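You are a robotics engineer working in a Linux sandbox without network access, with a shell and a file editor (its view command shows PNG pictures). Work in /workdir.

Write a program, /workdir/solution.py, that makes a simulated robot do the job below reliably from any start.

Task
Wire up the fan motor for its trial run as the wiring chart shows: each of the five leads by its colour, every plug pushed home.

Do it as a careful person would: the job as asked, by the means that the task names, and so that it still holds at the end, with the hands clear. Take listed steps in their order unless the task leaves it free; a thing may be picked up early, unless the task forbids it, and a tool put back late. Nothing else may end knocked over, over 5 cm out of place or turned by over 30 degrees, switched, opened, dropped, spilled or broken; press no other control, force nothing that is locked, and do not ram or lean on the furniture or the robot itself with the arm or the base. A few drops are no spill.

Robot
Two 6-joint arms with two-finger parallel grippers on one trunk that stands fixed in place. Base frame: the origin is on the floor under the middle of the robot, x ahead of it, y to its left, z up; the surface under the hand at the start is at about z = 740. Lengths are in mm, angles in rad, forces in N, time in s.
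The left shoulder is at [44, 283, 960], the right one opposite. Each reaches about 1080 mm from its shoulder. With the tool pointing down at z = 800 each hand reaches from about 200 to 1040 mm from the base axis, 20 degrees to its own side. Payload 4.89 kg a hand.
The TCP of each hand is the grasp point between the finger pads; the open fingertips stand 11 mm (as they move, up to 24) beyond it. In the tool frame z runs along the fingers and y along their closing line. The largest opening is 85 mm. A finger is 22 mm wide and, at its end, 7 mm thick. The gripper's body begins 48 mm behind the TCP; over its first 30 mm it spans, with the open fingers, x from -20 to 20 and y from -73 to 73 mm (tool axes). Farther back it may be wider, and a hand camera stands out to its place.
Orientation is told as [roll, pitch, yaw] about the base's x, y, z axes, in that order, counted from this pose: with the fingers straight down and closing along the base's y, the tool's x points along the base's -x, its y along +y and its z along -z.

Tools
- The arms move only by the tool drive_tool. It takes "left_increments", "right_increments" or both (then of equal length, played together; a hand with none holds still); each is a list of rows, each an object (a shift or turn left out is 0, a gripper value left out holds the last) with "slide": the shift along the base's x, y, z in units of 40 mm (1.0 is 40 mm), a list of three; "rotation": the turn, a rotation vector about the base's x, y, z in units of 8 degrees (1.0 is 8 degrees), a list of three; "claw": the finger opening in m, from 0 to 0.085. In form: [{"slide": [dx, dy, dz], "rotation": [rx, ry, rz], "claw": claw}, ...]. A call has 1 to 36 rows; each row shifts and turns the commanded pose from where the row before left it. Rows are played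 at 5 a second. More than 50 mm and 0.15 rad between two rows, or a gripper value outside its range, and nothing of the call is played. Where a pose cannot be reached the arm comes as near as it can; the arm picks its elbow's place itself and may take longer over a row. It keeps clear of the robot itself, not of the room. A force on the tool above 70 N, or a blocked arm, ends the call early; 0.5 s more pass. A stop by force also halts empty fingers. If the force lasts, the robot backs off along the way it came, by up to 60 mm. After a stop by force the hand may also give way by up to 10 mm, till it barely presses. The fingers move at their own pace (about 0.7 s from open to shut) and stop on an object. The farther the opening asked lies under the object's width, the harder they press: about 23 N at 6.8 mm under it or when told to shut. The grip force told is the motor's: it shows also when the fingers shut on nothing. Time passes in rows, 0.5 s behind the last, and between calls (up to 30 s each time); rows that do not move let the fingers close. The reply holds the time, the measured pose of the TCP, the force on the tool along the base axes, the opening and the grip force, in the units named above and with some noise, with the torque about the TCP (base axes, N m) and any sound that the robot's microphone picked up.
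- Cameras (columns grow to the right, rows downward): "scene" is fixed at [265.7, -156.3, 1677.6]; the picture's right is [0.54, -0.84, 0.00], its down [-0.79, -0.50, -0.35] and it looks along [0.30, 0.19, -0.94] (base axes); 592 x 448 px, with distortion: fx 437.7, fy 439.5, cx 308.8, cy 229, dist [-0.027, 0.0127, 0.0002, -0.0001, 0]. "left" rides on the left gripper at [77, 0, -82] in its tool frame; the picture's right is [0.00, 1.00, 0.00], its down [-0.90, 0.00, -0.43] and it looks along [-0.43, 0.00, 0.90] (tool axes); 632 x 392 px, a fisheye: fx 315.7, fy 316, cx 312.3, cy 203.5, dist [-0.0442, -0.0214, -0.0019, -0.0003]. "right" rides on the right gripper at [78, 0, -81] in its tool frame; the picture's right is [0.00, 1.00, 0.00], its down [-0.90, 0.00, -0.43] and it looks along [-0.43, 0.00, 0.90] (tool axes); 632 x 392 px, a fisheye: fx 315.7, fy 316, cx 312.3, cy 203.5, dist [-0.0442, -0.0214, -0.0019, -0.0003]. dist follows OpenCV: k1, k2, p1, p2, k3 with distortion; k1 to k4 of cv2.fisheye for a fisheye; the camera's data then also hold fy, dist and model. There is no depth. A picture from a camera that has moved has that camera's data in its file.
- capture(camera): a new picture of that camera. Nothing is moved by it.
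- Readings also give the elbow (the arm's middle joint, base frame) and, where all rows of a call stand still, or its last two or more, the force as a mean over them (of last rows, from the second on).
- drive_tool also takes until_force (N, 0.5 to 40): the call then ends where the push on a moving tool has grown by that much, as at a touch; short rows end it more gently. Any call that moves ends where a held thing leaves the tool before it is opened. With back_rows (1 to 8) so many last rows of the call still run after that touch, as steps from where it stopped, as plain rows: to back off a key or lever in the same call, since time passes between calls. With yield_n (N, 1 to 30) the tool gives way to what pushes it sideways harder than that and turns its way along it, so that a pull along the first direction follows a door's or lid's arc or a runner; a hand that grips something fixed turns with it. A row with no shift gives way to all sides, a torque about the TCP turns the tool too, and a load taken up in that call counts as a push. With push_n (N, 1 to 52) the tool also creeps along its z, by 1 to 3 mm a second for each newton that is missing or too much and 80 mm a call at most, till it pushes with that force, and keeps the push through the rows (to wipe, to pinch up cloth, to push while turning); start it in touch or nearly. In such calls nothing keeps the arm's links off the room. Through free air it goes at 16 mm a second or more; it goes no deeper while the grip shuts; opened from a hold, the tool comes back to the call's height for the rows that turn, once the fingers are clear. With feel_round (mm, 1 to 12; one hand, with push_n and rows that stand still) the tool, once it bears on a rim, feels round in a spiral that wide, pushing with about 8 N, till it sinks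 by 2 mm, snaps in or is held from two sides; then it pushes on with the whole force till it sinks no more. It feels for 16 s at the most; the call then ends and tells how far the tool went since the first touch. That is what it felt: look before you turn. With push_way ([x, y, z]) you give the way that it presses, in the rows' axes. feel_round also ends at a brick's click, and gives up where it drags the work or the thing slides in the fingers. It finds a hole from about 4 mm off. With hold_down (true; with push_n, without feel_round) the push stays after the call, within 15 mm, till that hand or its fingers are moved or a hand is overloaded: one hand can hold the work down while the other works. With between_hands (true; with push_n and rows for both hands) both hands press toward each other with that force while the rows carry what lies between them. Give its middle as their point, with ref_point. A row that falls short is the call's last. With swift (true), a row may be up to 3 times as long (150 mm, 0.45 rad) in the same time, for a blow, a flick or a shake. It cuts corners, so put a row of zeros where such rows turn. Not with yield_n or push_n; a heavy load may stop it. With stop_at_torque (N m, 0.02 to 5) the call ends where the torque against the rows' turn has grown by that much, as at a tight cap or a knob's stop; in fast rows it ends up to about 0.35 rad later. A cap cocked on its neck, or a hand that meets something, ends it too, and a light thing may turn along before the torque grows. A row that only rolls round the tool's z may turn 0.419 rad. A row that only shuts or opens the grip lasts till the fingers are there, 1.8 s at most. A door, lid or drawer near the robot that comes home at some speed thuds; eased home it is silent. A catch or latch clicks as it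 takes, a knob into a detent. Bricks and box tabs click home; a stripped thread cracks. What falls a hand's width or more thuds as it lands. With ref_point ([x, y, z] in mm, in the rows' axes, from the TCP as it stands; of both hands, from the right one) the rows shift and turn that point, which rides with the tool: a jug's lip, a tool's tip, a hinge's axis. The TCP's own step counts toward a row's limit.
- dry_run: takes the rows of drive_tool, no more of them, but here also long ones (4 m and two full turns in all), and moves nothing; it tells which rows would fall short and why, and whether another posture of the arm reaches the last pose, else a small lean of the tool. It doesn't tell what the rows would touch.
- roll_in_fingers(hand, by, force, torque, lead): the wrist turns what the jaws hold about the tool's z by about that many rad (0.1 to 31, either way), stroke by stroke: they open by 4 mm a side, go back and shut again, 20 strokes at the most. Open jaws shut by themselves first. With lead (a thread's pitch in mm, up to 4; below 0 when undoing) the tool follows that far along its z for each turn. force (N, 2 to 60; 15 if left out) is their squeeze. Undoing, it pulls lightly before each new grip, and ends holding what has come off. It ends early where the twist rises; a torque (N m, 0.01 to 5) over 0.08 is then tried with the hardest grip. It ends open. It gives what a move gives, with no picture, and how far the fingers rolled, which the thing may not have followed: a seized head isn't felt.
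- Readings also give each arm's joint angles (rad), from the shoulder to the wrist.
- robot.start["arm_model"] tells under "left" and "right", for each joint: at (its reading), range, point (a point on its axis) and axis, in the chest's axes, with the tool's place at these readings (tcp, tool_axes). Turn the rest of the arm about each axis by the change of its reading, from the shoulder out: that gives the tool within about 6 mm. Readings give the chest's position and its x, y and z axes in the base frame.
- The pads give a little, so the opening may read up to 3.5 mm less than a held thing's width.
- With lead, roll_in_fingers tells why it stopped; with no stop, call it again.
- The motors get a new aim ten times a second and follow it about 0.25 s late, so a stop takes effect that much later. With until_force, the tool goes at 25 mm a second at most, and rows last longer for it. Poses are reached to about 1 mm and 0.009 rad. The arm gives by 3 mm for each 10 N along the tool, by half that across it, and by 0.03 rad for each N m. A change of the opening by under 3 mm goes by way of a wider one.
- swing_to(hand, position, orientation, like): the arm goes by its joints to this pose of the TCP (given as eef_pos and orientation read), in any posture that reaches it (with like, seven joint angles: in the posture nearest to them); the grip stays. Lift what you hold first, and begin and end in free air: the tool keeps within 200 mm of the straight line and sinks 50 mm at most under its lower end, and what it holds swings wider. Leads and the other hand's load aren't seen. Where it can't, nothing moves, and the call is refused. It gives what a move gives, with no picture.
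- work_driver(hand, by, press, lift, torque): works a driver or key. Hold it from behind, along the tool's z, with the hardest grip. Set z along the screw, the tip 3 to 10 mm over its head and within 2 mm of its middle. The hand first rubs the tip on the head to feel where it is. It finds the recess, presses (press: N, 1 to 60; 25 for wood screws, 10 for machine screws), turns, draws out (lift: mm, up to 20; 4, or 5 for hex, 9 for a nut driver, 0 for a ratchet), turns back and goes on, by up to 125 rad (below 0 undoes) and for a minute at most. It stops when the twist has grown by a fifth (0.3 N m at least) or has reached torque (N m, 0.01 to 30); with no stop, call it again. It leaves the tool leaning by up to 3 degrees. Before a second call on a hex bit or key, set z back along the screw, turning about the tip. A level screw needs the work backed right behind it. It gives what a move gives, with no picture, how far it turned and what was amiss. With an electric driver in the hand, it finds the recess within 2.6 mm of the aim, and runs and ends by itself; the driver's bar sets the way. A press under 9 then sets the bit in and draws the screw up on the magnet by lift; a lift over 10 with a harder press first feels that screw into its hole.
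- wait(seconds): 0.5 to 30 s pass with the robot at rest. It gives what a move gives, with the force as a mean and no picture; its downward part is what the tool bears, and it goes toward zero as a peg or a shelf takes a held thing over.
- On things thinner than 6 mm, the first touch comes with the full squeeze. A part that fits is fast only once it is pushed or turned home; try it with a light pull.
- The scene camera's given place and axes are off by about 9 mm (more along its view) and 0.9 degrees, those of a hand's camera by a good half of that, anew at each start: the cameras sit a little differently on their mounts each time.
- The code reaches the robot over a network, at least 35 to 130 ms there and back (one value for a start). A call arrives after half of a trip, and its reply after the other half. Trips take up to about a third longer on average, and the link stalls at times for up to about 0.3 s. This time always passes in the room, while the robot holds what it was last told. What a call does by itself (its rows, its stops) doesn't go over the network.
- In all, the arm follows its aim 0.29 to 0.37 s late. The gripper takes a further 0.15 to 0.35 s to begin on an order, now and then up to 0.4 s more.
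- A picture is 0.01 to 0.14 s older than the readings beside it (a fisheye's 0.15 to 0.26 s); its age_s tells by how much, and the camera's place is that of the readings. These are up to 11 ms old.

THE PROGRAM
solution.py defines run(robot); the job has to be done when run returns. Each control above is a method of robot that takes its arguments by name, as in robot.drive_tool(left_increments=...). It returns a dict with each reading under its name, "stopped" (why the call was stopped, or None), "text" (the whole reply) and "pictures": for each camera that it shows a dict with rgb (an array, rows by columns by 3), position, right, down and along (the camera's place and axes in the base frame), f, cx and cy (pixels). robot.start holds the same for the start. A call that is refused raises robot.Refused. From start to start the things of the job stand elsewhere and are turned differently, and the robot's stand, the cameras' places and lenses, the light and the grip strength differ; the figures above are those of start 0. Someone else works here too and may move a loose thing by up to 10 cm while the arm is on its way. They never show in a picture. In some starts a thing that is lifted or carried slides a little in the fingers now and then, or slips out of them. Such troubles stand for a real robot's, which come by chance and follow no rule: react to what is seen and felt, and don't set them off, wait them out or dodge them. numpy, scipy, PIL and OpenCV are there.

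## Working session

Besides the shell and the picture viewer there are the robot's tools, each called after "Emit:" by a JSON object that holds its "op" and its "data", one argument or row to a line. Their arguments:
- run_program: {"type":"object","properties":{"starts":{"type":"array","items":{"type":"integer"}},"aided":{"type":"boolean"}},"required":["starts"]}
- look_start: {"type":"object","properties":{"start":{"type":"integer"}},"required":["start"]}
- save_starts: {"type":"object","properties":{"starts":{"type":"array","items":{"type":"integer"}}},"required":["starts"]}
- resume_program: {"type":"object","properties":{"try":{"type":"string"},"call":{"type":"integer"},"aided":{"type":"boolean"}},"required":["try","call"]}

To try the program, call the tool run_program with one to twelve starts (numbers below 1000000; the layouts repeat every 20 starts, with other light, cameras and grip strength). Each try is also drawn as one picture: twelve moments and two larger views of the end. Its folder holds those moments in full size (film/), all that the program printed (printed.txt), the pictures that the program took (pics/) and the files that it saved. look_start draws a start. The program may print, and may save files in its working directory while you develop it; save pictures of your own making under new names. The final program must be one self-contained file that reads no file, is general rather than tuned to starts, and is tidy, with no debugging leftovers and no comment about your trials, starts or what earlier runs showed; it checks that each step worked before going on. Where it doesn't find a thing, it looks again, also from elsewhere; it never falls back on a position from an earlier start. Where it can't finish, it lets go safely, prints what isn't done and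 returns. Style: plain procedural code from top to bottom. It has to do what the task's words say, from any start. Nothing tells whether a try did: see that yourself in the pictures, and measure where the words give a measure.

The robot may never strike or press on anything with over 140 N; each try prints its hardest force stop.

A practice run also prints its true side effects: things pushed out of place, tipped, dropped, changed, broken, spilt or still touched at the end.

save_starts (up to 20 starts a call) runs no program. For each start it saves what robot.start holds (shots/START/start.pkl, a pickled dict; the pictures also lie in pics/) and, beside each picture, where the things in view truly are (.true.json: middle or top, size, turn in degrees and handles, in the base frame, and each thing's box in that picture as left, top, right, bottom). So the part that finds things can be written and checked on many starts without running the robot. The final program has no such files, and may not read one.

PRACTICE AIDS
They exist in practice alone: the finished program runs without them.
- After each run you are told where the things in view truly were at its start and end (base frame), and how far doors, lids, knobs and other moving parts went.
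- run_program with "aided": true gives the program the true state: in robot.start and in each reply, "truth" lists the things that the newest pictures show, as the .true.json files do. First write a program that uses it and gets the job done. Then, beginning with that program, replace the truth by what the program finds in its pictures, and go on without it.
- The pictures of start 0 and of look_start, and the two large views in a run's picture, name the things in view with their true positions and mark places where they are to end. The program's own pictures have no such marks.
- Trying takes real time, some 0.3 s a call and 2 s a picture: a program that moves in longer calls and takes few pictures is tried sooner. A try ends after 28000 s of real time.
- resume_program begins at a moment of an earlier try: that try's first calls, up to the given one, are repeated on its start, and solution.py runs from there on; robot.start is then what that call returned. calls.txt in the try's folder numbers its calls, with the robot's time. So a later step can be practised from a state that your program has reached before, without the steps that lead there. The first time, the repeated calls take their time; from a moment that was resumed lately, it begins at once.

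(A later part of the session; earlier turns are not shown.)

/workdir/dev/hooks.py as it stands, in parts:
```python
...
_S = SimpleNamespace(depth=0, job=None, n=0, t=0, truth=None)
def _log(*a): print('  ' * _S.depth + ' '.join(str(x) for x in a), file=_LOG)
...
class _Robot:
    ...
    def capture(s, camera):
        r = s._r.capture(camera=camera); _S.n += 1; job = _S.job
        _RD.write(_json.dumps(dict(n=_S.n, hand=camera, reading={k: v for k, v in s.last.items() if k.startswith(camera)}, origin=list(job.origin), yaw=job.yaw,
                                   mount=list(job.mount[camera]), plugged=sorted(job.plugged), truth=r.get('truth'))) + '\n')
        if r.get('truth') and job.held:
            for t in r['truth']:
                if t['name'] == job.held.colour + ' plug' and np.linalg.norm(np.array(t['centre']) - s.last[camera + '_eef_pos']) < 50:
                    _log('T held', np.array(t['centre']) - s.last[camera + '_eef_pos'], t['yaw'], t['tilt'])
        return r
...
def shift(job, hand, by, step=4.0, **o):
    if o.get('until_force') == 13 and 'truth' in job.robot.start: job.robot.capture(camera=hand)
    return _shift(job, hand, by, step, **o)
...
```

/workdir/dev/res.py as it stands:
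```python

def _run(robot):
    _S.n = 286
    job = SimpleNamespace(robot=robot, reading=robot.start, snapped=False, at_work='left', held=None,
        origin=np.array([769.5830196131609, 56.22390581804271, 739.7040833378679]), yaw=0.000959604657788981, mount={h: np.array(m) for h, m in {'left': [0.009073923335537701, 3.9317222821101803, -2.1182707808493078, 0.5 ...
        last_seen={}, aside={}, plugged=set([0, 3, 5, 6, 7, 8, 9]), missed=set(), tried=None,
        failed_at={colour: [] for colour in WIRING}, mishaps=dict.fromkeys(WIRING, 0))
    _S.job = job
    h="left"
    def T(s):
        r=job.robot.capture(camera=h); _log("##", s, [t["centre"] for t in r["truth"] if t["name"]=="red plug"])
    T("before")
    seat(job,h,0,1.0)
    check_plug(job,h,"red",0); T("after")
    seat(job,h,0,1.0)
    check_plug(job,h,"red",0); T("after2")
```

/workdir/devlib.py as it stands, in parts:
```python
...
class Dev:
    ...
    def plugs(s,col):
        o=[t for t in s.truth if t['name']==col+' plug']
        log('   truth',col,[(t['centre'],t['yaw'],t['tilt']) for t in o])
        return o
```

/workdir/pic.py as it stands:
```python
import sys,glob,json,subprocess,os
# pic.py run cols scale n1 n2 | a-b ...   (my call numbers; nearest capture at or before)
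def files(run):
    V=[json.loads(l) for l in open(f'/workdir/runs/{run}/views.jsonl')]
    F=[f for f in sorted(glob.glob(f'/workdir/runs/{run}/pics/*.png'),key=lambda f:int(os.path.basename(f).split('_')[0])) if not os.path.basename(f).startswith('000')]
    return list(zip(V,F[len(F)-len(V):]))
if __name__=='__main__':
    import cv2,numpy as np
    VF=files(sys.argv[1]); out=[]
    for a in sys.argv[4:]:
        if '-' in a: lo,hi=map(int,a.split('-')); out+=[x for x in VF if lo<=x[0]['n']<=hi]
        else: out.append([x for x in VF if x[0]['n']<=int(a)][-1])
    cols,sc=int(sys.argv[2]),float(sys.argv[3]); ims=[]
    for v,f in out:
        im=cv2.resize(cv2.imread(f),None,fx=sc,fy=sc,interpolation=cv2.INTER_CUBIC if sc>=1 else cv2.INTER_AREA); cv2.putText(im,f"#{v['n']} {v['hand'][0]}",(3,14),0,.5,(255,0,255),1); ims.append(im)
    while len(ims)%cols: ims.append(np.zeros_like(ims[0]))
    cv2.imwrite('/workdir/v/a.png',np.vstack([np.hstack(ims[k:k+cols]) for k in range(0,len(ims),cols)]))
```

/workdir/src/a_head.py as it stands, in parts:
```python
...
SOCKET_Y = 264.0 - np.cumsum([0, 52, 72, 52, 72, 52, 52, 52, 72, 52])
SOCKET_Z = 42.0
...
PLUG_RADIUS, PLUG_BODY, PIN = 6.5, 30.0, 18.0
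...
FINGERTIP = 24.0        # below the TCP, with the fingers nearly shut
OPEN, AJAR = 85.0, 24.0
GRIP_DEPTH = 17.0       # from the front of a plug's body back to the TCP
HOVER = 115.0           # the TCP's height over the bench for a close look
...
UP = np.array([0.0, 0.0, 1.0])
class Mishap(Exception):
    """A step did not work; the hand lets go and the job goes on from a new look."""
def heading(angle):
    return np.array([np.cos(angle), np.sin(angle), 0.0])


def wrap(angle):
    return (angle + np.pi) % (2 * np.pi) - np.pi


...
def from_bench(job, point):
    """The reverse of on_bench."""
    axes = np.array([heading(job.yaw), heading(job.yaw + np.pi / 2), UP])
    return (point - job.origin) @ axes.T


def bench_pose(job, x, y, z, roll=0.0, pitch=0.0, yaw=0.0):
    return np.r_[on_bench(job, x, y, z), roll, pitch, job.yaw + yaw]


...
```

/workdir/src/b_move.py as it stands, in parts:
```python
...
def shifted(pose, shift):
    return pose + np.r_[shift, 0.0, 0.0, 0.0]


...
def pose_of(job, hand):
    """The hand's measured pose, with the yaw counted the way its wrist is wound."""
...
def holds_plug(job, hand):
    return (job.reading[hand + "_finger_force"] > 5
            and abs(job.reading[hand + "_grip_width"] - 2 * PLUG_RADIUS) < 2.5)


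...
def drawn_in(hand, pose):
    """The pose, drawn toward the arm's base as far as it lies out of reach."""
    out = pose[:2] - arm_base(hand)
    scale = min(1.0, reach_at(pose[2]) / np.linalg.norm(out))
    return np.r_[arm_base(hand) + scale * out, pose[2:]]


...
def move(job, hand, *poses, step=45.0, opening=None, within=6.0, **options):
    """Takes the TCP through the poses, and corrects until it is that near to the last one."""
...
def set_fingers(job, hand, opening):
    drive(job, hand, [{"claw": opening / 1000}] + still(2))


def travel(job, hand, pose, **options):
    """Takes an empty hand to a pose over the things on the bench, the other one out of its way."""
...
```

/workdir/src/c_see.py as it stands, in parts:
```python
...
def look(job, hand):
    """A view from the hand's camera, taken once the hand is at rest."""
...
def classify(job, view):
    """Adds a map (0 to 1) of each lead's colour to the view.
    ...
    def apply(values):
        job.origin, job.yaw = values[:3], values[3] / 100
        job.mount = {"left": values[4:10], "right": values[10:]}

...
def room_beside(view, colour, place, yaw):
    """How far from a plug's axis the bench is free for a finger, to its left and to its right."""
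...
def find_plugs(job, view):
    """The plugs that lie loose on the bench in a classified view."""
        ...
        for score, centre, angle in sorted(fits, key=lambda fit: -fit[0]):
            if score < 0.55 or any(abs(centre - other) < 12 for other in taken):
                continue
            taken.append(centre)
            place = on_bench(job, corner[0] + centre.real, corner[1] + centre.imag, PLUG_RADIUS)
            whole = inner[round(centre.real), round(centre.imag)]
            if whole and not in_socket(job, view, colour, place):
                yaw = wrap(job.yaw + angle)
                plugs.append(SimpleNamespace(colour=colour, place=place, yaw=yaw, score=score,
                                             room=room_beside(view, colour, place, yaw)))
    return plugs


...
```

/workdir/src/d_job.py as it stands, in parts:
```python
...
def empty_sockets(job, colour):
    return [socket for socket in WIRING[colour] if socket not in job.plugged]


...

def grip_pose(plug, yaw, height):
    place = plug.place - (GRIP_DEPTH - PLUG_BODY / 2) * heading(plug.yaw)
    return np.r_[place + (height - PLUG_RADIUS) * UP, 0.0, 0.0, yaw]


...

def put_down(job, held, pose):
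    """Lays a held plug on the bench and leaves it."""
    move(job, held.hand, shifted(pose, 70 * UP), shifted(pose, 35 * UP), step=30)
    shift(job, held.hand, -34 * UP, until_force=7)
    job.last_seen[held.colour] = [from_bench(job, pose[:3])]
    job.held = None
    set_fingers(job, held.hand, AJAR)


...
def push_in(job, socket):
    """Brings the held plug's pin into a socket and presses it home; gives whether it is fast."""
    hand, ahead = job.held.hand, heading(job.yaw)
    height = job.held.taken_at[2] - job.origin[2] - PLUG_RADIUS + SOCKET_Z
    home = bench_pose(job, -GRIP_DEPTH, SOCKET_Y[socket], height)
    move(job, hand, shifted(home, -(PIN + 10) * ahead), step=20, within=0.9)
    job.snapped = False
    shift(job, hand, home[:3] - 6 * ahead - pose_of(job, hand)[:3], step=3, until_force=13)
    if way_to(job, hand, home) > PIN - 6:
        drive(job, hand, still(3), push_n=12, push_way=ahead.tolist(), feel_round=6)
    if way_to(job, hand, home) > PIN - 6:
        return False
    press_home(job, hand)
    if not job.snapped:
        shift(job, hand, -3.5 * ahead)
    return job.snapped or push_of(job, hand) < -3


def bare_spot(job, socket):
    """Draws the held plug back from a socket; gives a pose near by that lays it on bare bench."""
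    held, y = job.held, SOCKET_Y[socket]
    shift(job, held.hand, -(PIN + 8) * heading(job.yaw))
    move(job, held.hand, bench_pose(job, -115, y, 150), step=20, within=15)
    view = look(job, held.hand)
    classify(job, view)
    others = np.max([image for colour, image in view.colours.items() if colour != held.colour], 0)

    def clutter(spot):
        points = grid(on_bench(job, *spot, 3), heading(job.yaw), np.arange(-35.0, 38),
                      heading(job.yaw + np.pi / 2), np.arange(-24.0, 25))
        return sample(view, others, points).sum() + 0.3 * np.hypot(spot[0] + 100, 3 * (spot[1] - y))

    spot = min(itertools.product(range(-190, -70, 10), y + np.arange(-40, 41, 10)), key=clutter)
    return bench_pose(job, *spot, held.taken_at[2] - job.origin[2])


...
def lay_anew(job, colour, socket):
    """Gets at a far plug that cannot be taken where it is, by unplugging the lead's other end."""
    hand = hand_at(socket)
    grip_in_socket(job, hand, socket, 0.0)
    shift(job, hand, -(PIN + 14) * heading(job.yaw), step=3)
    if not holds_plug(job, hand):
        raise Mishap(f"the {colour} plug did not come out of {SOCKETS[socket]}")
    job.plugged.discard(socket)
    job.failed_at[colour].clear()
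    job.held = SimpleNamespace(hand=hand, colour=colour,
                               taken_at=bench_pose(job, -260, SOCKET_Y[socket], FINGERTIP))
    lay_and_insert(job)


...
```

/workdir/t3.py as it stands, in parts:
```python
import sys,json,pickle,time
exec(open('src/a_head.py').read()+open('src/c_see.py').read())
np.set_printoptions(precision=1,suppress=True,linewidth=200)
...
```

```bash
cd /workdir && grep -n -E "T held|feel|Trouble|put_down|take|lay_anew|grip" runs/019_start45/log.txt | cut -c1-220 | sed -n 1,120p
```

```text
34:  > take left <red [-88.   66.9] -9d s0.95 r30/27> -0.15 #36 t=53.3
45:  > put_down  [420.3 250.6 764.6   0.    0.   -1.1] #46 t=79.9
63:  > take right <yellow [-113.5  -75.3] 20d s0.90 r30/30> 0.35 #59 t=103.0
75:  > put_down  [ 420.3 -239.4  765.9    0.     0.     1.1] #70 t=130.2
92:  > take right <blue [-136.7 -201.1] -19d s0.95 r30/30> -0.33 #82 t=148.0
108:    T held [  6.3  -0.3 -22.3] -90.0 92
118:      > grip_in_socket right 8 1.00 #105 t=189.2
139:  > take right <blue [-361.9 -111.4] 165d s0.93 r30/30> 2.88 #122 t=209.2
153:    T held [  5.8   0.1 -18.9] -90.0 90
162:      > grip_in_socket right 6 1.00 #142 t=247.0
188:  > take right <white [-83.  -24.2] 3d s0.95 r30/30> 0.05 #161 t=268.0
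206:    T held [  4.3   0.3 -20.1] -90.0 90
216:      > grip_in_socket right 9 1.00 #186 t=312.3
234:  > take right <white [-329.9 -136.8] 142d s0.92 r30/30> 2.48 #200 t=328.1
249:    T held [  5.8  -0.2 -19. ] -90.0 90
259:      > grip_in_socket right 7 1.00 #222 t=365.6
287:  > take left <black [-101.9  257.5] 15d s0.95 r30/30> 0.26 #243 t=393.6
304:    T held [  5.6   0.2 -20.6] -90.0 90
313:      > grip_in_socket left 3 1.00 #266 t=435.2
333:  > take left <black [-331.7  -33.1] -141d s0.86 r30/30> -2.47 #282 t=453.4
348:    T held [  7.1  -0.5 -15.6] -90.0 97
350:    . #298 l3 p=[-23.8 -35.6  57. ] yaw=-0.00 F=[-1.4, -0.5, -0.8] w=12.8 {'push_n': 12, 'feel_round': 6} stopped in row 3 (left hand): it sank and bears again, or is held from two sides; the commanded pose is now th
359:      > grip_in_socket left 5 1.00 #305 t=499.1
387:  > take left <red [-297.1  244.3] -41d s0.86 r30/30> -0.72 #326 t=524.4
405:    T held [  5.2  -0.5 -18.3] -90.0 89
415:      > grip_in_socket left 0 1.00 #351 t=568.4
434:  > take left <red [-358.8  172. ] -169d s0.93 r30/30> -2.95 #366 t=585.6
449:    T held [  6.6   0.  -19. ] -90.0 90
459:      > grip_in_socket left 2 1.00 #388 t=625.6
487:  > take left <yellow [-295.8 -242.8] 49d s0.97 r30/30> 0.85 #409 t=654.1
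504:    T held [  5.7   0.5 -19.8] -90.0 91
514:      > grip_in_socket left 1 1.00 #433 t=701.6
531:  > take left <yellow [-333.9  102.7] -146d s0.90 r30/30> -2.55 #446 t=717.0
542:    T held [  5.9   0.1 -23.5] -90.0 116
544:    . #458 l3 p=[-18.5  15.1  62.4] yaw=-0.01 F=[-9.3, 0.2, 0.4] w=12.8 {'push_n': 12, 'feel_round': 6}  ['the left tool went since the first touch: [10.6, -1.0, 4.0]']
554:      T held [  6.5   0.4 -25.7] -89.0 168
555:    > put_down  [620.3  21.6 765.9   0.    0.    0. ] #467 t=769.7
572:  > take left <yellow [-73.9  17.6] 9d s0.96 r30/30> 0.16 #478 t=784.1
587:    T held [  4.4   0.2 -13.1] -125.0 107
589:    . #494 l3 p=[-32.3  15.4  67.2] yaw=-0.01 F=[-6.7, 1.3, -0.3] w=13.9 {'push_n': 12, 'feel_round': 6}  ['the left tool went since the first touch: [0.0, -1.3, 6.3]']
593:      T held [  4.3   0.4 -12.8] -125.0 107
594:    > put_down  [620.3  21.6 765.6   0.    0.    0. ] #498 t=830.7
611:  > take left <yellow [-99.2  19.5] 2d s0.95 r30/30> 0.04 #509 t=845.7
625:    T held [  4.1  -0.1 -12.7] -126.0 107
627:    . #524 l3 p=[-31.6  14.6  66. ] yaw=0.00 F=[-8.7, 1.8, 1.2] w=14.2 {'push_n': 12, 'feel_round': 6}  ['the left tool went since the first touch: [0.1, -1.1, 5.7]']
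631:      T held [  3.7  -0.4 -12.8] -126.0 107
632:    > put_down  [620.3  21.6 765.7   0.    0.    0. ] #528 t=891.2
649:  > take left <yellow [-98.6  18.3] 1d s0.94 r30/30> 0.02 #539 t=906.2
662:    T held [  4.7  -0.4 -13.9] -127.0 108
664:    . #553 l3 p=[-33.   13.5  68.2] yaw=-0.00 F=[-8.3, 1.4, 1.4] w=14.1 {'push_n': 12, 'feel_round': 6}  ['the left tool went since the first touch: [0.1, -1.7, 5.7]']
668:      T held [  5.2  -0.1 -14. ] -126.0 108
669:    > put_down  [620.3  21.6 766.9   0.    0.    0. ] #557 t=950.7
686:  > lay_anew yellow 1 #568 t=965.8
687:    > grip_in_socket left 1 0.00 #568 t=965.8
701:      T held [  5.6  -0.2 -16.3] -90.0 90
710:        > grip_in_socket left 1 1.00 #587 t=1005.7
729:    > take left <yellow [-334.2  111.8] 149d s0.97 r30/30> -0.54 #601 t=1022.4
739:    > put_down  [400.3  87.6 764.6   0.    0.    0.9] #611 t=1038.4
747:  > take left <yellow [-320.4   85.9] -159d s0.91 r30/30> -2.77 #617 t=1049.9
760:    T held [  4.3   0.4 -10.2] -70.0 112
762:    . #631 l3 p=[-30.9  14.7  65. ] yaw=0.00 F=[-8.1, 2.4, -0.5] w=13.0 {'push_n': 12, 'feel_round': 6}  ['the left tool went since the first touch: [0.1, -1.2, 5.9]']
766:      T held [  4.    0.2 -10.7] -70.0 112
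767:    > put_down  [620.3  21.6 764.3   0.    0.    0. ] #635 t=1099.1
784:  > take left <yellow [-98.2  19.1] -40d s0.98 r30/30> -0.70 #646 t=1115.7
796:    T held [  4.8   0.3 -14.8] -86.0 101
798:    . #659 l3 p=[-33.3  13.9  67.7] yaw=0.00 F=[-9.4, 3.6, 1.0] w=13.7 {'push_n': 12, 'feel_round': 6}  ['the left tool went since the first touch: [0.1, -1.3, 6.0]']
802:      T held [  4.5  -0.3 -13.9] -86.0 102
803:    > put_down  [620.3  21.6 765.    0.    0.    0. ] #663 t=1159.2
820:  > take left <yellow [-93.6  17.3] -39d s0.98 r30/30> -0.67 #674 t=1174.6
834:    T held [  4.2   0.3 -14.8] -89.0 100
836:    . #689 l3 p=[-32.6  17.6  68.2] yaw=-0.00 F=[-7.2, 1.5, -0.4] w=13.4 {'push_n': 12, 'feel_round': 6}  ['the left tool went since the first touch: [0.1, 0.6, 6.5]']
840:      T held [  4.5  -0.4 -15.1] -89.0 101
841:    > put_down  [620.3  21.6 765.8   0.    0.    0. ] #693 t=1220.2
858:  > lay_anew yellow 1 #704 t=1235.3
859:    > grip_in_socket left 1 0.00 #704 t=1235.3
877:      T held [  5.9  -0.3 -17.2] -90.0 90
886:        > grip_in_socket left 1 1.00 #727 t=1278.6
903:  > take left <yellow [-316.6   85.5] -117d s0.95 r30/30> -2.05 #740 t=1294.4
914:    T held [  7.2   0.  -15.7] -90.0 96
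916:    . #752 l3 p=[-23.   16.7  57.9] yaw=0.00 F=[-1.3, -1.6, 0.6] w=12.8 {'push_n': 12, 'feel_round': 6} stopped in row 3 (left hand): it sank and bears again, or is held from two sides; the commanded pose is now th [
925:      > grip_in_socket left 4 1.00 #759 t=1334.9
```

```bash
cd /workdir && ./lg 019_start45 436 500 200 | head -90; python3 pic.py 019_start45 3 0.8 446 450 457 466 478 482 493 513 523 605 621 630
```

```text
 . #436 l2 p=[-17.4 212.2 59.8] yaw=-0.01 F=[-9.1, 1.8, 1.4] w=14.0 
 . #437 l2 p=[-17.3 212.2 59.9] yaw=-0.01 F=[-23.3, 1.1, 4.8] w=14.0 
 . #438 l2 p=[-16.9 212.5 59.7] yaw=-0.00 F=[-31.8, 4.3, 6.2] w=14.0 
 . #439 l4 p=[-17.3 212.4 59.2] yaw=-0.00 F=[-4.4, 5.4, 0.3] w=14.0 
 . #440 l3 p=[-17.3 212.4 59.2] yaw=0.00 F=[-0.1, 0.6, -1.0] w=24.1 
 = seat 0.30
 > check_plug left yellow 1 #440 t=711.3
 . #441 l4 p=[-18.3 210.5 125.5] yaw=-0.01 F=[-0.2, -0.7, 0.8] w=24.3 
 = find_shoulder 0.25
 > look_down left -345.28 99.65 290 #443 t=713.7
 . #444 l8 p=[-286.7 99.9 197.9] yaw=0.01 F=[0.5, -0.6, -0.6] w=85.0 
 = find_plugs [<yellow [-333.9 102.7] -146d s0.90 r30/30>]
 = choose_plug <yellow [-333.9 102.7] -146d s0.90 r30/30>
 > take left <yellow [-333.9 102.7] -146d s0.90 r30/30> -2.55 #446 t=717.0
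 . #447 l20 p=[-340.9 98. 109.3] yaw=-2.56 F=[-0.1, -0.5, 0.3] w=23.6 
 = find_plugs [<yellow [-334.2 102.5] -146d s0.97 r30/30>]
 . #450 l9 p=[-333. 103. 44.] yaw=-2.55 F=[-0.1, -0.6, 0.5] w=23.6 {'until_force': 10} 
 . #451 l6 p=[-332.9 104.7 26.3] yaw=-2.55 F=[0.2, 1.4, -0.4] w=23.6 {'until_force': 7} 
 . #452 l3 p=[-332.9 104.7 26.3] yaw=-2.55 F=[0.6, -0.6, 0.1] w=12.6 
 > swing_round 1 [660.3 21.6 844.6 0. 0. 0. ] #452 t=730.9
 . #453 l23 p=[-59.7 16.6 106.2] yaw=0.00 F=[0.7, -0.7, 0.3] w=13.0 
 > insert 4 #453 t=736.2
 . #454 l4 p=[-46. 14.9 61.9] yaw=-0.00 F=[-0.2, 0.2, -0.2] w=13.0 
 . #455 l2 p=[-45.2 15.3 61.9] yaw=-0.00 F=[0.5, 0.8, 0.6] w=13.0 
 T held [ 5.9 0.1 -23.5] -90.0 116
 . #457 l9 p=[-30.4 16.4 58.7] yaw=-0.01 F=[1.0, -0.1, 0.2] w=12.8 {'until_force': 13} stopped in row 9 (left hand): the force on the tool changed by as much as was asked; the commanded pose now li 
 . #458 l3 p=[-18.5 15.1 62.4] yaw=-0.01 F=[-9.3, 0.2, 0.4] w=12.8 {'push_n': 12, 'feel_round': 6} ['the left tool went since the first touch: [10.6, -1.0, 4.0]']
 > press_home left #458 t=758.6
 . #459 l2 p=[-15.5 15.1 62.5] yaw=-0.01 F=[-8.5, -0.8, 0.6] w=12.8 
 . #460 l2 p=[-14.8 14.8 62.4] yaw=-0.01 F=[-17.6, 0.9, 1.7] w=12.8 
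 . #461 l2 p=[-14.7 14.7 62.4] yaw=-0.01 F=[-29.2, 1.6, 2.2] w=12.8 
 . #462 l4 p=[-15. 14.9 62.9] yaw=-0.01 F=[-4.7, 0.9, 1.0] w=12.8 
 . #463 l2 p=[-17.3 14.5 64.3] yaw=-0.01 F=[0.5, 0.3, 1.0] w=12.8 
 > bare_spot 4 #463 t=764.4
 . #464 l8 p=[-43.4 14.8 64.8] yaw=-0.01 F=[0.5, -0.7, 0.9] w=12.8 
 . #465 l7 p=[-113.9 18. 148. ] yaw=0.01 F=[0.1, -0.4, -0.8] w=12.8 
 T held [ 6.5 0.4 -25.7] -89.0 168
 > put_down [620.3 21.6 765.9 0. 0. 0. ] #467 t=769.7
 . #468 l5 p=[-99.1 15.1 62.6] yaw=-0.00 F=[0.5, 0.6, 2.0] w=12.8 
 . #469 l10 p=[-98.4 14.2 58.1] yaw=-0.00 F=[1.0, -2.0, 5.4] w=12.8 {'until_force': 7} stopped in row 5 (left hand): the force on the tool changed by as much as was asked; the commanded pose now li 
 . #470 l3 p=[-98.5 14.4 58.3] yaw=-0.00 F=[-0.6, -0.2, 0.1] w=23.5 
 !! MISHAP the yellow plug did not go into motor LIVE #470
> let_go #470 t=775.2
 . #471 l3 p=[-98.5 14.4 58.3] yaw=-0.00 F=[-0.4, -1.3, 0.3] w=23.5 
 . #472 l4 p=[-98.8 13.1 112.4] yaw=-0.00 F=[-0.3, 0.5, 0.1] w=23.5 
= choose_step [yellow False]
> wire yellow #472 t=778.0
 > look_down left -100 16.00 290 #472 t=778.0
 . #473 l4 p=[-42.9 17.6 195.4] yaw=-0.00 F=[-0.3, 0.0, 0.0] w=85.0 
 = find_plugs [<yellow [-73.9 17.6] 9d s0.96 r30/30>]
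 > look_down left -125 160 350 #475 t=781.0
 . #476 l5 p=[-64. 157.9 253.7] yaw=0.00 F=[-0.7, 0.1, 0.2] w=85.0 
 = find_plugs [<yellow [-73.9 15.4] 3d s0.90 r30/30>]
 = choose_plug <yellow [-73.9 17.6] 9d s0.96 r30/30>
 > take left <yellow [-73.9 17.6] 9d s0.96 r30/30> 0.16 #478 t=784.1
 . #479 l6 p=[-65.7 21.2 115.8] yaw=0.16 F=[0.5, -0.7, -1.2] w=24.2 
 = find_plugs [<yellow [-71.9 18.2] 11d s0.96 r30/30>]
 . #482 l10 p=[-73.4 18.2 42. ] yaw=0.19 F=[0.4, -0.3, 0.3] w=24.2 {'until_force': 10} 
 . #483 l2 p=[-74.4 17.7 43.4] yaw=0.19 F=[-0.6, 0.1, 0.5] w=24.2 {'until_force': 10} 
 . #484 l6 p=[-74.5 16.6 25.7] yaw=0.19 F=[-0.6, 0.7, -0.1] w=24.2 {'until_force': 7} 
 . #485 l3 p=[-74.6 16.6 26. ] yaw=0.19 F=[0.0, 0.0, 1.9] w=13.9 
 > swing_round 1 [660.3 21.6 844.6 0. 0. 0. ] #485 t=796.4
 . #486 l14 p=[-60. 17.6 104.9] yaw=0.00 F=[-0.1, -0.3, -0.8] w=13.9 
 > insert 4 #486 t=799.9
 . #487 l4 p=[-44.7 14.9 63.9] yaw=0.00 F=[-0.1, -0.4, -0.9] w=13.9 
 . #488 l2 p=[-44.1 16.5 60.8] yaw=0.00 F=[-0.6, 0.5, 0.0] w=13.9 
 . #489 l2 p=[-45.9 15.8 60.6] yaw=0.00 F=[0.5, -0.3, -0.4] w=13.9 
 . #490 l2 p=[-44.6 15.1 61.5] yaw=0.00 F=[0.2, -0.8, -1.0] w=13.9 
 . #491 l2 p=[-44.7 16.2 60.5] yaw=-0.01 F=[0.2, 0.5, 0.2] w=13.9 
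 T held [ 4.4 0.2 -13.1] -125.0 107
 . #493 l9 p=[-32.2 17.2 61.2] yaw=-0.01 F=[-2.0, -0.1, -0.5] w=13.9 {'until_force': 13} stopped in row 9 (left hand): the force on the tool changed by as much as was asked; the commanded pose now li 
 . #494 l3 p=[-32.3 15.4 67.2] yaw=-0.01 F=[-6.7, 1.3, -0.3] w=13.9 {'push_n': 12, 'feel_round': 6} ['the left tool went since the first touch: [0.0, -1.3, 6.3]']
 > bare_spot 4 #494 t=825.4
 . #495 l8 p=[-55.2 14.6 68.4] yaw=-0.01 F=[0.7, 0.7, -0.2] w=13.9 
 . #496 l7 p=[-115.5 14.9 149.4] yaw=0.00 F=[0.2, 0.0, -0.4] w=13.9 
 T held [ 4.3 0.4 -12.8] -125.0 107
 > put_down [620.3 21.6 765.6 0. 0. 0. ] #498 t=830.7
 . #499 l5 p=[-100.6 17.7 59.2] yaw=0.00 F=[-0.3, -0.4, -0.3] w=13.9 
 . #500 l10 p=[-99.6 17.8 27.2] yaw=0.00 F=[-0.1, -0.3, 0.3] w=13.9 {'until_force': 7} 
```

View /workdir/v/a.png

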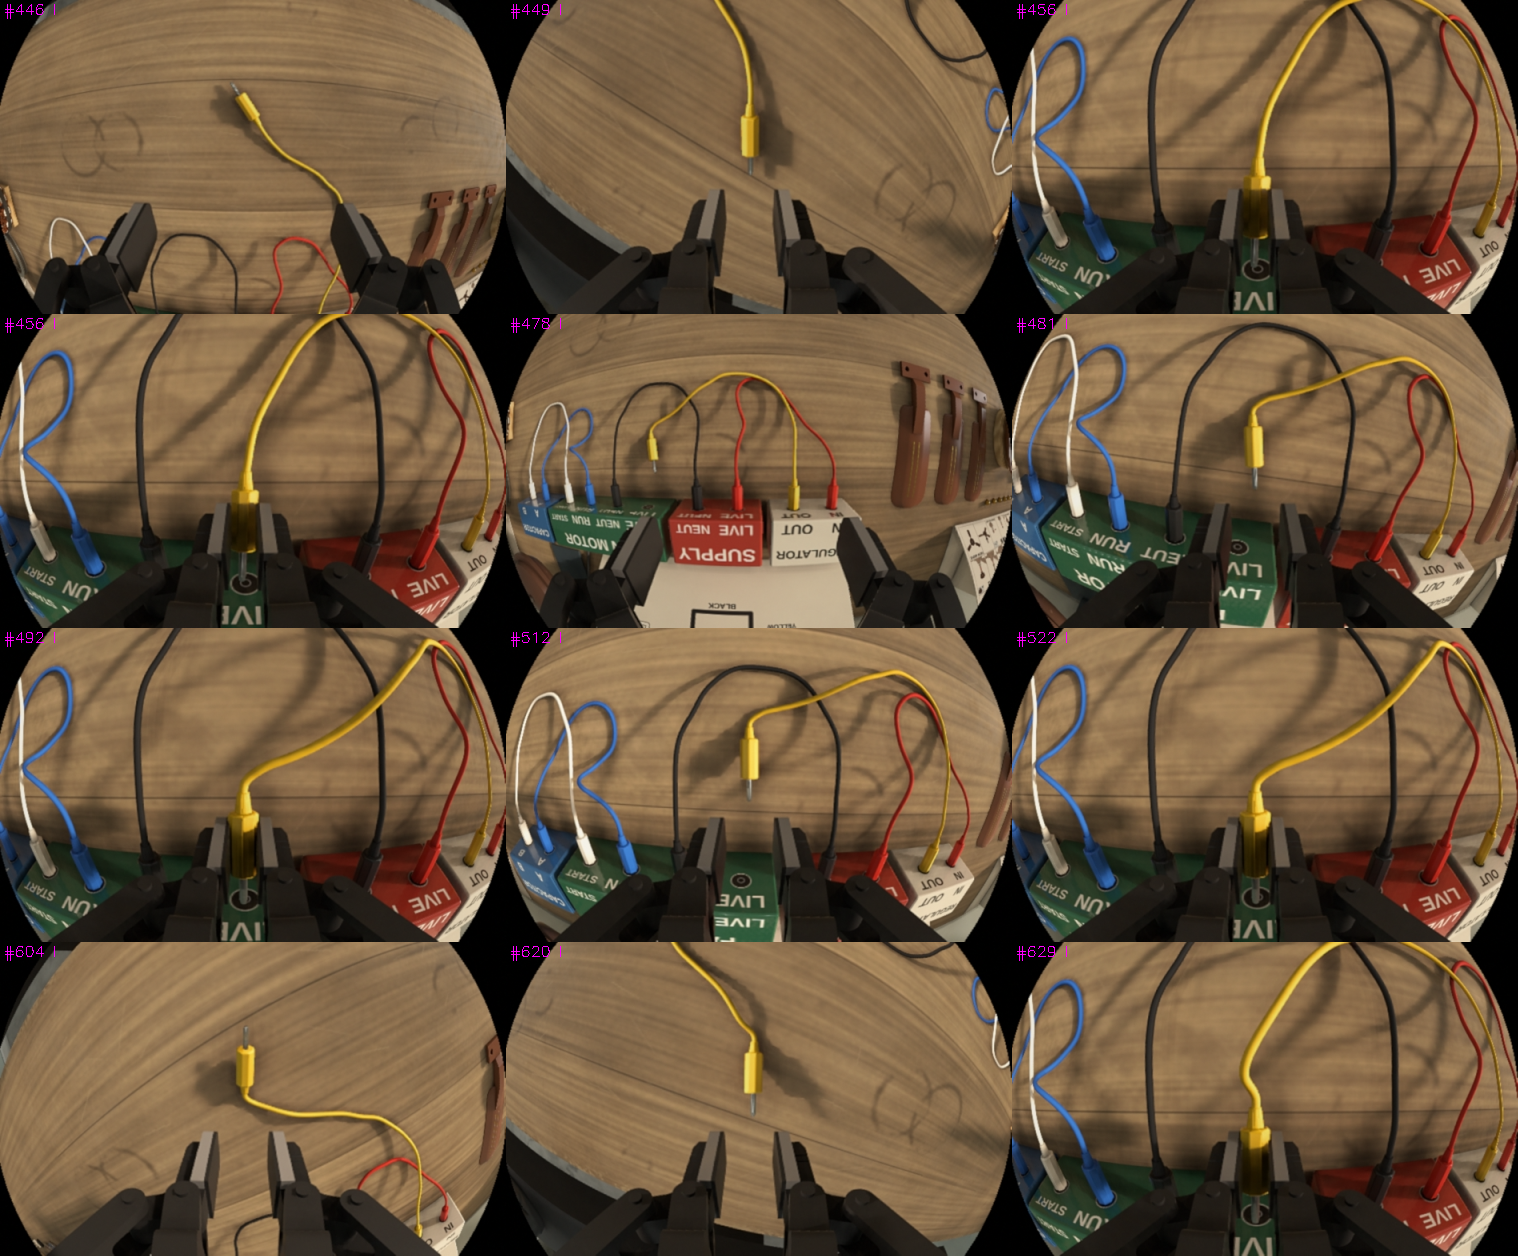

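```bash
cd /workdir && python3 - <<'E'
import json
V=[json.loads(l) for l in open('runs/019_start45/views.jsonl')]
v=[v for v in V if v['n']==481][0]
for t in v['truth']:
    if 'yellow' in t['name'] or 'motor' in t['name'].lower() or 'supply' in t['name'].lower(): print(t)
E
cat ev.py | head -70; cat mkres.py; cat ins.py; cat build.py
```

```text
{'name': 'yellow lead', 'centre': [592.0, 145.0, 756.0], 'corners': [[550.0, 120.0, 758.0], [625.0, 19.0, 744.0], [682.0, 218.0, 782.0], [576.0, 204.0, 750.0]], 'top_z': 782.0}
{'name': 'yellow plug', 'centre': [709.0, 218.0, 782.0], 'size': [13.0, 13.0, 58.0], 'yaw': -90.0, 'tilt': 90, 'foot_top_z': [773.0, 790.0]}
{'name': 'yellow plug', 'centre': [650.0, 24.0, 752.0], 'size': [13.0, 13.0, 58.0], 'yaw': -115.0, 'tilt': 107, 'foot_top_z': [736.0, 769.0]}
import sys,json,glob,time
exec(''.join(open(f).read() for f in sorted(glob.glob('/workdir/src/*.py'))))
from pic import files
np.set_printoptions(precision=1,suppress=True,linewidth=200)
PAL={'red':(255,0,0),'yellow':(255,255,0),'blue':(0,90,255),'white':(255,255,255),'black':(0,255,0)}
def paint(v):
    o=np.zeros(v.free.shape+(3,),np.float32)
    for c,m in v.colours.items(): o+=m[...,None]*PAL[c]
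    return np.clip(o*(0.4+0.6*v.free[...,None]),0,255).astype(np.uint8)
def load(V,f):
    p=json.load(open(f[:-4]+'.json')); p['rgb']=cv2.imread(f)[...,::-1].copy()
    for k in ('f','position'):
        assert k in p,p.keys()
    h=V['hand']; job=SimpleNamespace(origin=np.array(V['origin']),yaw=V['yaw'],plugged=set(V['plugged']),reading=V['reading'])
    v=make_view(p,np.array(V['mount'])); pose=pose_of(job,h)
    v.tcp,v.tool,v.opening=pose[:3],turn_of(pose).as_matrix()*[-1,1,-1],V['reading'][h+'_grip_width']; v.pose=pose
    classify(job,v); return job,v
def get(run,n): return load(*[x for x in files(run) if x[0]['n']<=n][-1])
def show(items,cols=2):
    ims=[]
    for run,n in items:
        job,v=get(run,n); ims.append(np.hstack([v.picture['rgb'],paint(v)]))
        print(run,n,[(p.colour,from_bench(job,p.place).round()[:2].tolist(),round(float(p.score),2),p.room) for p in find_plugs(job,v)] if 0 else '')
    cv2.imwrite('/workdir/v/a.png',cv2.resize(np.vstack(ims)[...,::-1],None,fx=1.3,fy=1.3,interpolation=cv2.INTER_NEAREST))
def evaluate(runs):
    S=[];F=[];M=[]
    for run in runs:
        for V,f in files(run):
            if not V['truth'] or V['n']<14: continue
            o=V['reading'][V['hand']+'_orientation']; z=V['reading'][V['hand']+'_eef_pos'][2]-V['origin'][2]
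            if not(abs(o[1]-.2)<.03 or (abs(z-115)<3 and abs(o[1])<.03 and abs(o[0])<.03)): continue
            job,v=load(V,f); P=find_plugs(job,v); used=set()
            for t in V['truth']:
                if 'plug' not in t['name'] or t['centre'][2]>756: continue
                a=np.radians(t['yaw']+90); c=np.array(t['centre'])+[0,0,.5]-4*heading(a); col=t['name'].split()[0]
                m=[k for k,p in enumerate(P) if p.colour==col and np.linalg.norm(p.place-c)<8]
                vis=all(sample(v,v.free,(c+27*heading(s))[None])[0]>.99 for s in np.arange(6)) and np.abs(c-v.place)[:2].max()<0.85*(v.place[2]-740)-25
                if m:
                    p=P[m[0]]; used|=set(m); e=p.place-c
                    S.append((list(WIRING).index(col),p.score,e@heading(a),e@heading(a+np.pi/2),np.degrees(wrap(p.yaw-a)),min(p.room),z<120))
                    if abs(wrap(p.yaw-a))>.25: M.append((run,V['n'],'YAW',col,round(np.degrees(wrap(p.yaw-a)))))
                elif vis: M.append((run,V['n'],col,from_bench(job,c).round()[:2].tolist()))
            F+=[(round(float(p.score),2),run,V['n'],p.colour,from_bench(job,p.place).round()[:2].tolist()) for k,p in enumerate(P) if k not in used]
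    s=np.array(S)
    for near in (0,1):
      for k,c in enumerate(WIRING):
        q=s[(s[:,0]==k)&(s[:,6]==near)]
        if len(q): print(near,c,len(q),'score',np.round(np.percentile(q[:,1],[0,10,50])*100),'along %.1f+-%.1f across %.1f+-%.1f yaw90 %.1f'%(q[:,2].mean(),q[:,2].std(),q[:,3].mean(),q[:,3].std(),np.percentile(np.abs(q[:,4]),90)),'room',np.percentile(q[:,5],[10,30,50]))
    print(len(M),'missed',*M[:14],sep='\n '); F.sort(reverse=True); print(len(F),'false',*F[:10],sep='\n ')
if __name__=='__main__':
    if sys.argv[1]=='show': show([(a.split(':')[0],int(a.split(':')[1])) for a in sys.argv[2:]])
    else: evaluate(sys.argv[1:])
# mkres.py RUN n at_work "python body lines"  -> dev build that resumes with the job state of that moment
import sys,json,subprocess,textwrap
run,n,hand,body=sys.argv[1],int(sys.argv[2]),sys.argv[3],sys.argv[4]
V=[json.loads(l) for l in open(f'/workdir/runs/{run}/views.jsonl')]
v=[x for x in V if x['n']<=n][-1]; mount={h:([[0.0]*6]+[x['mount'] for x in V if x['hand']==h])[-1] for h in ('left','right')}
open('/workdir/dev/res.py','w').write(f'''
def _run(robot):
    _S.n = {n}
    job = SimpleNamespace(robot=robot, reading=robot.start, snapped=False, at_work={hand!r}, held=None,
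        origin=np.array({v['origin']}), yaw={v['yaw']}, mount={{h: np.array(m) for h, m in {mount}.items()}},
        last_seen={{}}, aside={{}}, plugged=set({v['plugged']}), missed=set(), tried=None,
        failed_at={{colour: [] for colour in WIRING}}, mishaps=dict.fromkeys(WIRING, 0))
    _S.job = job
'''+textwrap.indent(body,'    ')+'\n')
subprocess.run(['python3','/workdir/build.py','dev','/workdir/dev/res.py'])
import sys,re,json,numpy as np
# per insertion: true tip error against the hole, grip height, outcome
for run in sys.argv[1:]:
    L=open(f'runs/{run}/log.txt').read().split('\n')
    o=np.array([float(x) for x in re.search(r'origin \[([^\]]*)\]',L[-2])[1].split()]); true=np.array([720+50*round((o[0]-720)/50),6+50*round((o[1]-6)/50),740])
    print('==',run,'origin err',(o-true).round(1)); out=[]
    Y=264.0 - np.cumsum([0, 52, 72, 52, 72, 52, 52, 52, 72, 52])
    P=lambda l:np.array([float(x) for x in re.search(r'p=\[([^\]]*)\]',l)[1].split()])
    for i,l in enumerate(L):
        if '> hang_and' in l or '> swing' in l: k=l.split()[1][0].upper(); gz=P(L[i-1])[2] if 'p=' in L[i-1] else 0
        if '> insert' in l: s=int(l.split()[2])
        if 'T held' in l:
            d=np.array([float(x) for x in re.search(r'\[([^\]]*)\]',l)[1].split()]); yaw,tilt=map(float,l.split()[-2:])
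            nx=[x for x in L[i:i+4] if "force': 13" in x]
            if not nx: continue
            p=P(nx[0])+o-true; a=np.radians(tilt-90)
            out.append(f"{k}{s} g{gz:.1f} dz{d[2]:.1f} t{tilt:.0f} e({p[1]+d[1]-Y[s]:+.1f},{p[2]+d[2]+29*np.sin(a)-42:+.1f}){' BLOCK' if 'stopped' in nx[0] else ''}")
    for j in range(0,len(out),4): print('  '+' | '.join(out[j:j+4]))
import sys,glob
s=''.join(open(f).read() for f in sorted(glob.glob('/workdir/src/*.py')))
if sys.argv[1]!='final':
    s+=open('/workdir/dev/hooks.py').read()
    for f in sys.argv[2:]: s+=open(f).read()
open('/workdir/solution.py','w').write(s)
compile(s,'solution.py','exec'); print(len(s.split('\n')),'lines')
```

```bash
cd /workdir && grep -n -E "T held|feel|MISHAP|put_down|> take|lay_anew" runs/019_start57/log.txt | cut -c1-200 | sed -n 1,60p
```

```text
34:  > take left <red [-77.4  90.8] -8d s0.99 r30/30> -0.13 #36 t=54.2
45:  > put_down  [471.  200.9 765.7   0.    0.   -1.1] #46 t=82.0
63:  > take right <white [-74.2 -73.3] -3d s0.98 r30/30> -0.05 #59 t=106.1
74:  > put_down  [ 470.4 -289.1  765.6    0.     0.     1.1] #69 t=133.7
92:  > take left <black [-186.   255.1] -14d s0.94 r30/30> -0.24 #82 t=156.9
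106:    T held [  4.2   0.2 -27.1] -90.0 127
118:      T held [  6.9   0.5 -29.2] -90.0 165
119:    > put_down  [670.8  43.7 766.1   0.    0.   -0. ] #106 t=202.7
123:    !! MISHAP the black plug did not go into supply NEUT #109
140:  > take left <black [-77.5  94.7] 27d s0.89 r30/30> 0.48 #120 t=222.4
157:    T held [  3.4   0.3 -11.5] -113.0 115
159:    . #138 l3 p=[-30.2  85.7  66.8] yaw=0.00 F=[-6.6, 1.8, -1.1] w=12.5 {'push_n': 12, 'feel_round': 6}  ['the left tool went since the first touch: [0.0, -1.1, 6.2]']
163:      T held [  2.8  -0.1 -11.4] -113.0 115
164:    > put_down  [670.8  43.7 765.9   0.    0.   -0. ] #142 t=280.7
168:    !! MISHAP the black plug did not go into supply NEUT #145
185:  > take left <red [-227.   282.2] -13d s0.99 r30/30> -0.22 #156 t=301.9
198:    T held [  5.4   0.5 -17.7] -90.0 91
225:  > take left <red [-361.2  161. ] -165d s0.99 r30/30> -2.88 #189 t=357.4
237:    T held [  6.5   0.4 -18.6] -90.0 90
273:  > take left <yellow [-101.5 -117.7] 6d s0.97 r30/30> 0.11 #227 t=418.4
284:  > put_down  [471.  200.9 766.3   0.    0.   -1.1] #237 t=446.9
302:  > take right <blue [ -97.6 -231.9] -2d s0.99 r30/30> -0.04 #250 t=470.0
316:    T held [  4.8  -0.6 -17.7] -90.0 92
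344:  > take right <blue [-363.4 -115.4] 165d s0.98 r30/30> 2.88 #285 t=529.5
355:    T held [  5.7   0.4 -20. ] -90.0 90
390:  > take right <white [-301.2 -245.2] 90d s1.00 r30/30> 1.57 #321 t=588.8
403:    T held [  6.2   0.  -17.9] -90.0 91
430:  > take right <white [-332.1 -145.7] 143d s1.00 r30/30> 2.50 #354 t=648.3
442:    T held [  5.5   0.5 -20.5] -90.0 93
480:  > take left <black [-100.5   85. ] -8d s0.89 r30/30> -0.13 #394 t=715.4
494:    T held [  2.1  -0.3 -12.9] -97.0 110
496:    . #409 l3 p=[-30.5  85.8  67.7] yaw=0.00 F=[-6.2, 2.1, -0.4] w=13.6 {'push_n': 12, 'feel_round': 6}  ['the left tool went since the first touch: [0.0, -1.5, 5.9]']
500:      T held [  2.2   0.1 -12.6] -97.0 110
501:    > put_down  [670.8  43.7 766.    0.    0.   -0. ] #413 t=770.1
505:    !! MISHAP the black plug did not go into supply NEUT #416
528:  > take left <black [-326.6    5.2] -123d s0.92 r30/30> -2.14 #433 t=797.5
541:    T held [  4.3   0.2 -18.9] -90.0 90
568:  > take left <black [-352.9   -7.2] -142d s0.94 r30/30> -2.47 #466 t=858.5
578:    T held [  2.6   0.  -16.4] -90.0 101
580:    . #477 l3 p=[-31.8 -33.9  67.7] yaw=0.00 F=[-7.7, 0.5, -0.7] w=13.0 {'push_n': 12, 'feel_round': 6}  ['the left tool went since the first touch: [0.1, 2.0, 5.6]']
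584:      T held [  2.8   0.1 -16.3] -90.0 101
585:    > put_down  [670.7 -80.3 766.5   0.    0.   -0. ] #481 t=905.3
589:    !! MISHAP the black plug did not go into motor NEUT #484
606:  > take left <black [-95.7 -38.8] 5d s0.91 r30/30> 0.09 #495 t=925.6
617:    T held [  2.5   0.1 -17.4] -77.0 75
619:    . #507 l3 p=[-26.  -34.7  68.3] yaw=0.01 F=[-1.0, 0.5, -0.6] w=12.7 {'push_n': 12, 'feel_round': 6} stopped in row 3 (left hand): it sank and bears again, or is held from two sides; the comman
670:  > take left <yellow [-299.7  243.9] -84d s0.99 r30/30> -1.47 #547 t=1011.9
685:    T held [  5.3  -0.4 -19.2] -91.0 89
711:  > take left <yellow [-334.9  106.6] -147d s0.98 r30/30> -2.57 #581 t=1071.7
722:    T held [  6.3  -0.4 -18.9] -91.0 93
```

```bash
cd /workdir && cp -r src src_019 && python3 - <<'E'
import re
p='src/d_job.py'; s=open(p).read()
a=s.index('def grip_pose'); b=s.index('def put_down')
new='''def grip_pose(plug, yaw, height, tilt=0.0):
    """The pose over a plug; the TCP is at that height over the bench if the plug lies level."""
    sight = plug.eye - plug.place
    middle = plug.place + GRIP_DEPTH * abs(np.sin(tilt)) * sight / sight[2]
    offset = Rotation.from_euler("yz", [-tilt, plug.yaw]).apply(
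        [PLUG_BODY / 2 - GRIP_DEPTH, 0.0, height - PLUG_RADIUS])
    return np.r_[middle + offset, 0.0, -tilt * np.cos(yaw - plug.yaw), yaw]


def see_again(job, hand, plug):
    """The plug as it shows from where the hand is now, or None."""
    view = look(job, hand)
    classify(job, view)
    near = min((other for other in find_plugs(job, view) if other.colour == plug.colour),
               key=lambda other: np.linalg.norm(other.place - plug.place), default=None)
    return near if near and abs(wrap(near.yaw - plug.yaw)) < 0.7 else None


def tilt_of(job, hand, plug):
    """How far a plug points upward, as one on a bent cable does, by a look from either side."""
    yaw = job.yaw + wrap(2 * (plug.yaw - job.yaw)) / 2
    planes = []
    for way in (1, -1):
        pose = shifted(grip_pose(plug, yaw, HOVER + 10), 120 * heading(yaw + way * np.pi / 2))
        travel(job, hand, drawn_in(hand, pose), opening=AJAR, within=30)
        seen = see_again(job, hand, plug)
        if seen is None or np.linalg.norm(seen.place - plug.place) > 15:
            return 0.0
        planes.append(np.cross(seen.place - seen.eye, heading(seen.yaw)))
    axis = np.cross(*planes)
    tilt = np.arctan(axis[2] / (axis @ heading(plug.yaw)))
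    return np.clip(tilt, -0.3, 0.5) if abs(tilt) > 0.06 else 0.0


def look_closely(job, hand, plug, yaw):
    """Hovers over the plug until it shows right under the hand; gives it and the hand's yaw."""
    for _ in range(3):
        travel(job, hand, shifted(grip_pose(plug, yaw, HOVER), 12 * heading(yaw)), opening=AJAR)
        near = see_again(job, hand, plug)
        if near is None:
            break
        moved, turn = np.linalg.norm(near.place - plug.place), wrap(near.yaw - plug.yaw)
        plug, yaw = near, yaw + turn
        if moved < 12 and abs(turn) < 0.2:
            return plug, yaw
    raise Mishap(f"the {plug.colour} plug is not where it was")


def take(job, hand, plug, yaw):
    """Grips a plug that lies on the bench. A lead that has given trouble may be bent."""
    job.tried = plug
    tilt = tilt_of(job, hand, plug) if job.mishaps[plug.colour] else 0.0
    plug, yaw = look_closely(job, hand, plug, yaw)
    room = min(plug.room)
    clearance = 2.2 if room >= 17 else 4.6
    pose = grip_pose(plug, yaw, FINGERTIP + clearance, tilt)
    move(job, hand, shifted(pose, 60 * UP), shifted(pose, 17 * UP), step=10, within=1.2,
         opening=np.clip(2 * (room - 9), 19, AJAR), until_force=10)
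    shift(job, hand, pose[:3] - pose_of(job, hand)[:3], until_force=7)
    if pose_of(job, hand)[2] > pose[2] + 6.5 - clearance:
        raise Mishap(f"something is in the way beside the {plug.colour} plug")
    set_fingers(job, hand, 0)
    if not holds_plug(job, hand) or job.reading[hand + "_grip_width"] > 14.45:
        raise Mishap(f"the {plug.colour} plug was not gripped cleanly")
    now = pose_of(job, hand)
    job.held = SimpleNamespace(hand=hand, colour=plug.colour, taken_at=now,
                               height=FINGERTIP + clearance + now[2] - pose[2])


'''
s=s[:a]+new+s[b:]
s=s.replace('''    height = job.held.taken_at[2] - job.origin[2] - PLUG_RADIUS + SOCKET_Z
    home = bench_pose(job, -GRIP_DEPTH, SOCKET_Y[socket], height)
''','''    home = bench_pose(job, -GRIP_DEPTH, SOCKET_Y[socket], SOCKET_Z + job.held.height - PLUG_RADIUS)
''')
s=s.replace("return bench_pose(job, *spot, held.taken_at[2] - job.origin[2])","return bench_pose(job, *spot, held.height)")
s=s.replace('''    job.held = SimpleNamespace(hand=hand, colour=colour,
''','''    job.held = SimpleNamespace(hand=hand, colour=colour, height=FINGERTIP,
''')
s=s.replace('''            height = job.held.taken_at[2] - job.origin[2]
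            put_down(job, job.held, bench_pose(job, -300, 245 * side, height, yaw=-1.1 * side))
''','''            corner = bench_pose(job, -300, 245 * side, job.held.height, yaw=-1.1 * side)
            put_down(job, job.held, corner)
''')
open(p,'w').write(s)
p='src/c_see.py'; s=open(p).read()
s=s.replace('''                plugs.append(SimpleNamespace(colour=colour, place=place, yaw=yaw, score=score,
                                             room=room_beside(view, colour, place, yaw)))
''','''                plugs.append(SimpleNamespace(
                    colour=colour, place=place, yaw=yaw, score=score, eye=view.place,
                    room=room_beside(view, colour, place, yaw)))
''')
open(p,'w').write(s)
E
grep -n "taken_at" src/d_job.py
cat > dev/askew.py <<'E'
# fault injection: the first grip of each lead for plugging sits askew, as after a slide
_take, _grip_pose, _wire = take, grip_pose, wire
_A = SimpleNamespace(done={}, now=0.0, wiring=False, rng=np.random.default_rng())
def wire(job, colour):
    _A.wiring = True
    try: return _wire(job, colour)
    finally: _A.wiring = False
def grip_pose(plug, yaw, height, tilt=0.0):
    p = _grip_pose(plug, yaw, height, tilt)
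    if _A.now and height < 40:
        tip = plug.place + 7 * heading(plug.yaw) + [0, 0, -6.5 + 2.5 + 11 * np.sin(_A.now)]
        p = np.r_[tip + Rotation.from_euler('yz', [_A.now, plug.yaw]).apply([0, 0, FINGERTIP]), 0, _A.now, yaw]
    return p
def take(job, hand, plug, yaw):
    when = _A.done.setdefault(plug.colour, int(_A.rng.integers(1, 3)))
    _A.now = 0.0
    if _A.wiring and when == len(empty_sockets(job, plug.colour)) and abs(wrap(yaw - plug.yaw)) < 1 and from_bench(job, plug.place)[0] < -130:
        _A.now = _A.rng.uniform(0.45, 0.7); _A.done[plug.colour] = 0; _log('ASKEW', _A.now)
    try: return _take(job, hand, plug, yaw)
    finally: _A.now = 0.0
_tilt_of = tilt_of
def tilt_of(job, hand, plug):
    t = _tilt_of(job, hand, plug)
    T = [(round(x['tilt'] - 90), x['centre'][2] - 740) for x in job.reading.get('truth') or job.robot._r.capture(camera=hand).get('truth', []) if x['name'] == plug.colour + ' plug' and np.linalg.norm(x['centre'] - plug.place) < 25]
    _log('TILT', plug.colour, round(np.degrees(t), 1), 'true', T)
    return t
E
python3 - <<'E'
s=open('/workdir/dev/askew.py').read()
s=s.replace("job.reading.get('truth') or job.robot._r.capture(camera=hand).get('truth', [])","(_S.truth or [])")
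open('/workdir/dev/askew.py','w').write(s)
s=open('/workdir/dev/hooks.py').read()
if '_S.truth = ' not in s:
    s=s.replace("r = s._r.capture(camera=camera); _S.n += 1; job = _S.job","r = s._r.capture(camera=camera); _S.n += 1; job = _S.job; _S.truth = r.get('truth')")
open('/workdir/dev/hooks.py','w').write(s)
E
python3 build.py dev dev/askew.py
```

```text
223:    job.held = SimpleNamespace(hand=hand, colour=plug.colour, taken_at=now,
247:            put_down(job, held, held.taken_at)
279:    start, fixed = job.held.taken_at, socket_place(job, anchor)
413:            move(job, hand, shifted(job.held.taken_at, 70 * UP), step=25)
472:                               taken_at=bench_pose(job, -260, SOCKET_Y[socket], FINGERTIP))
1168 lines
```

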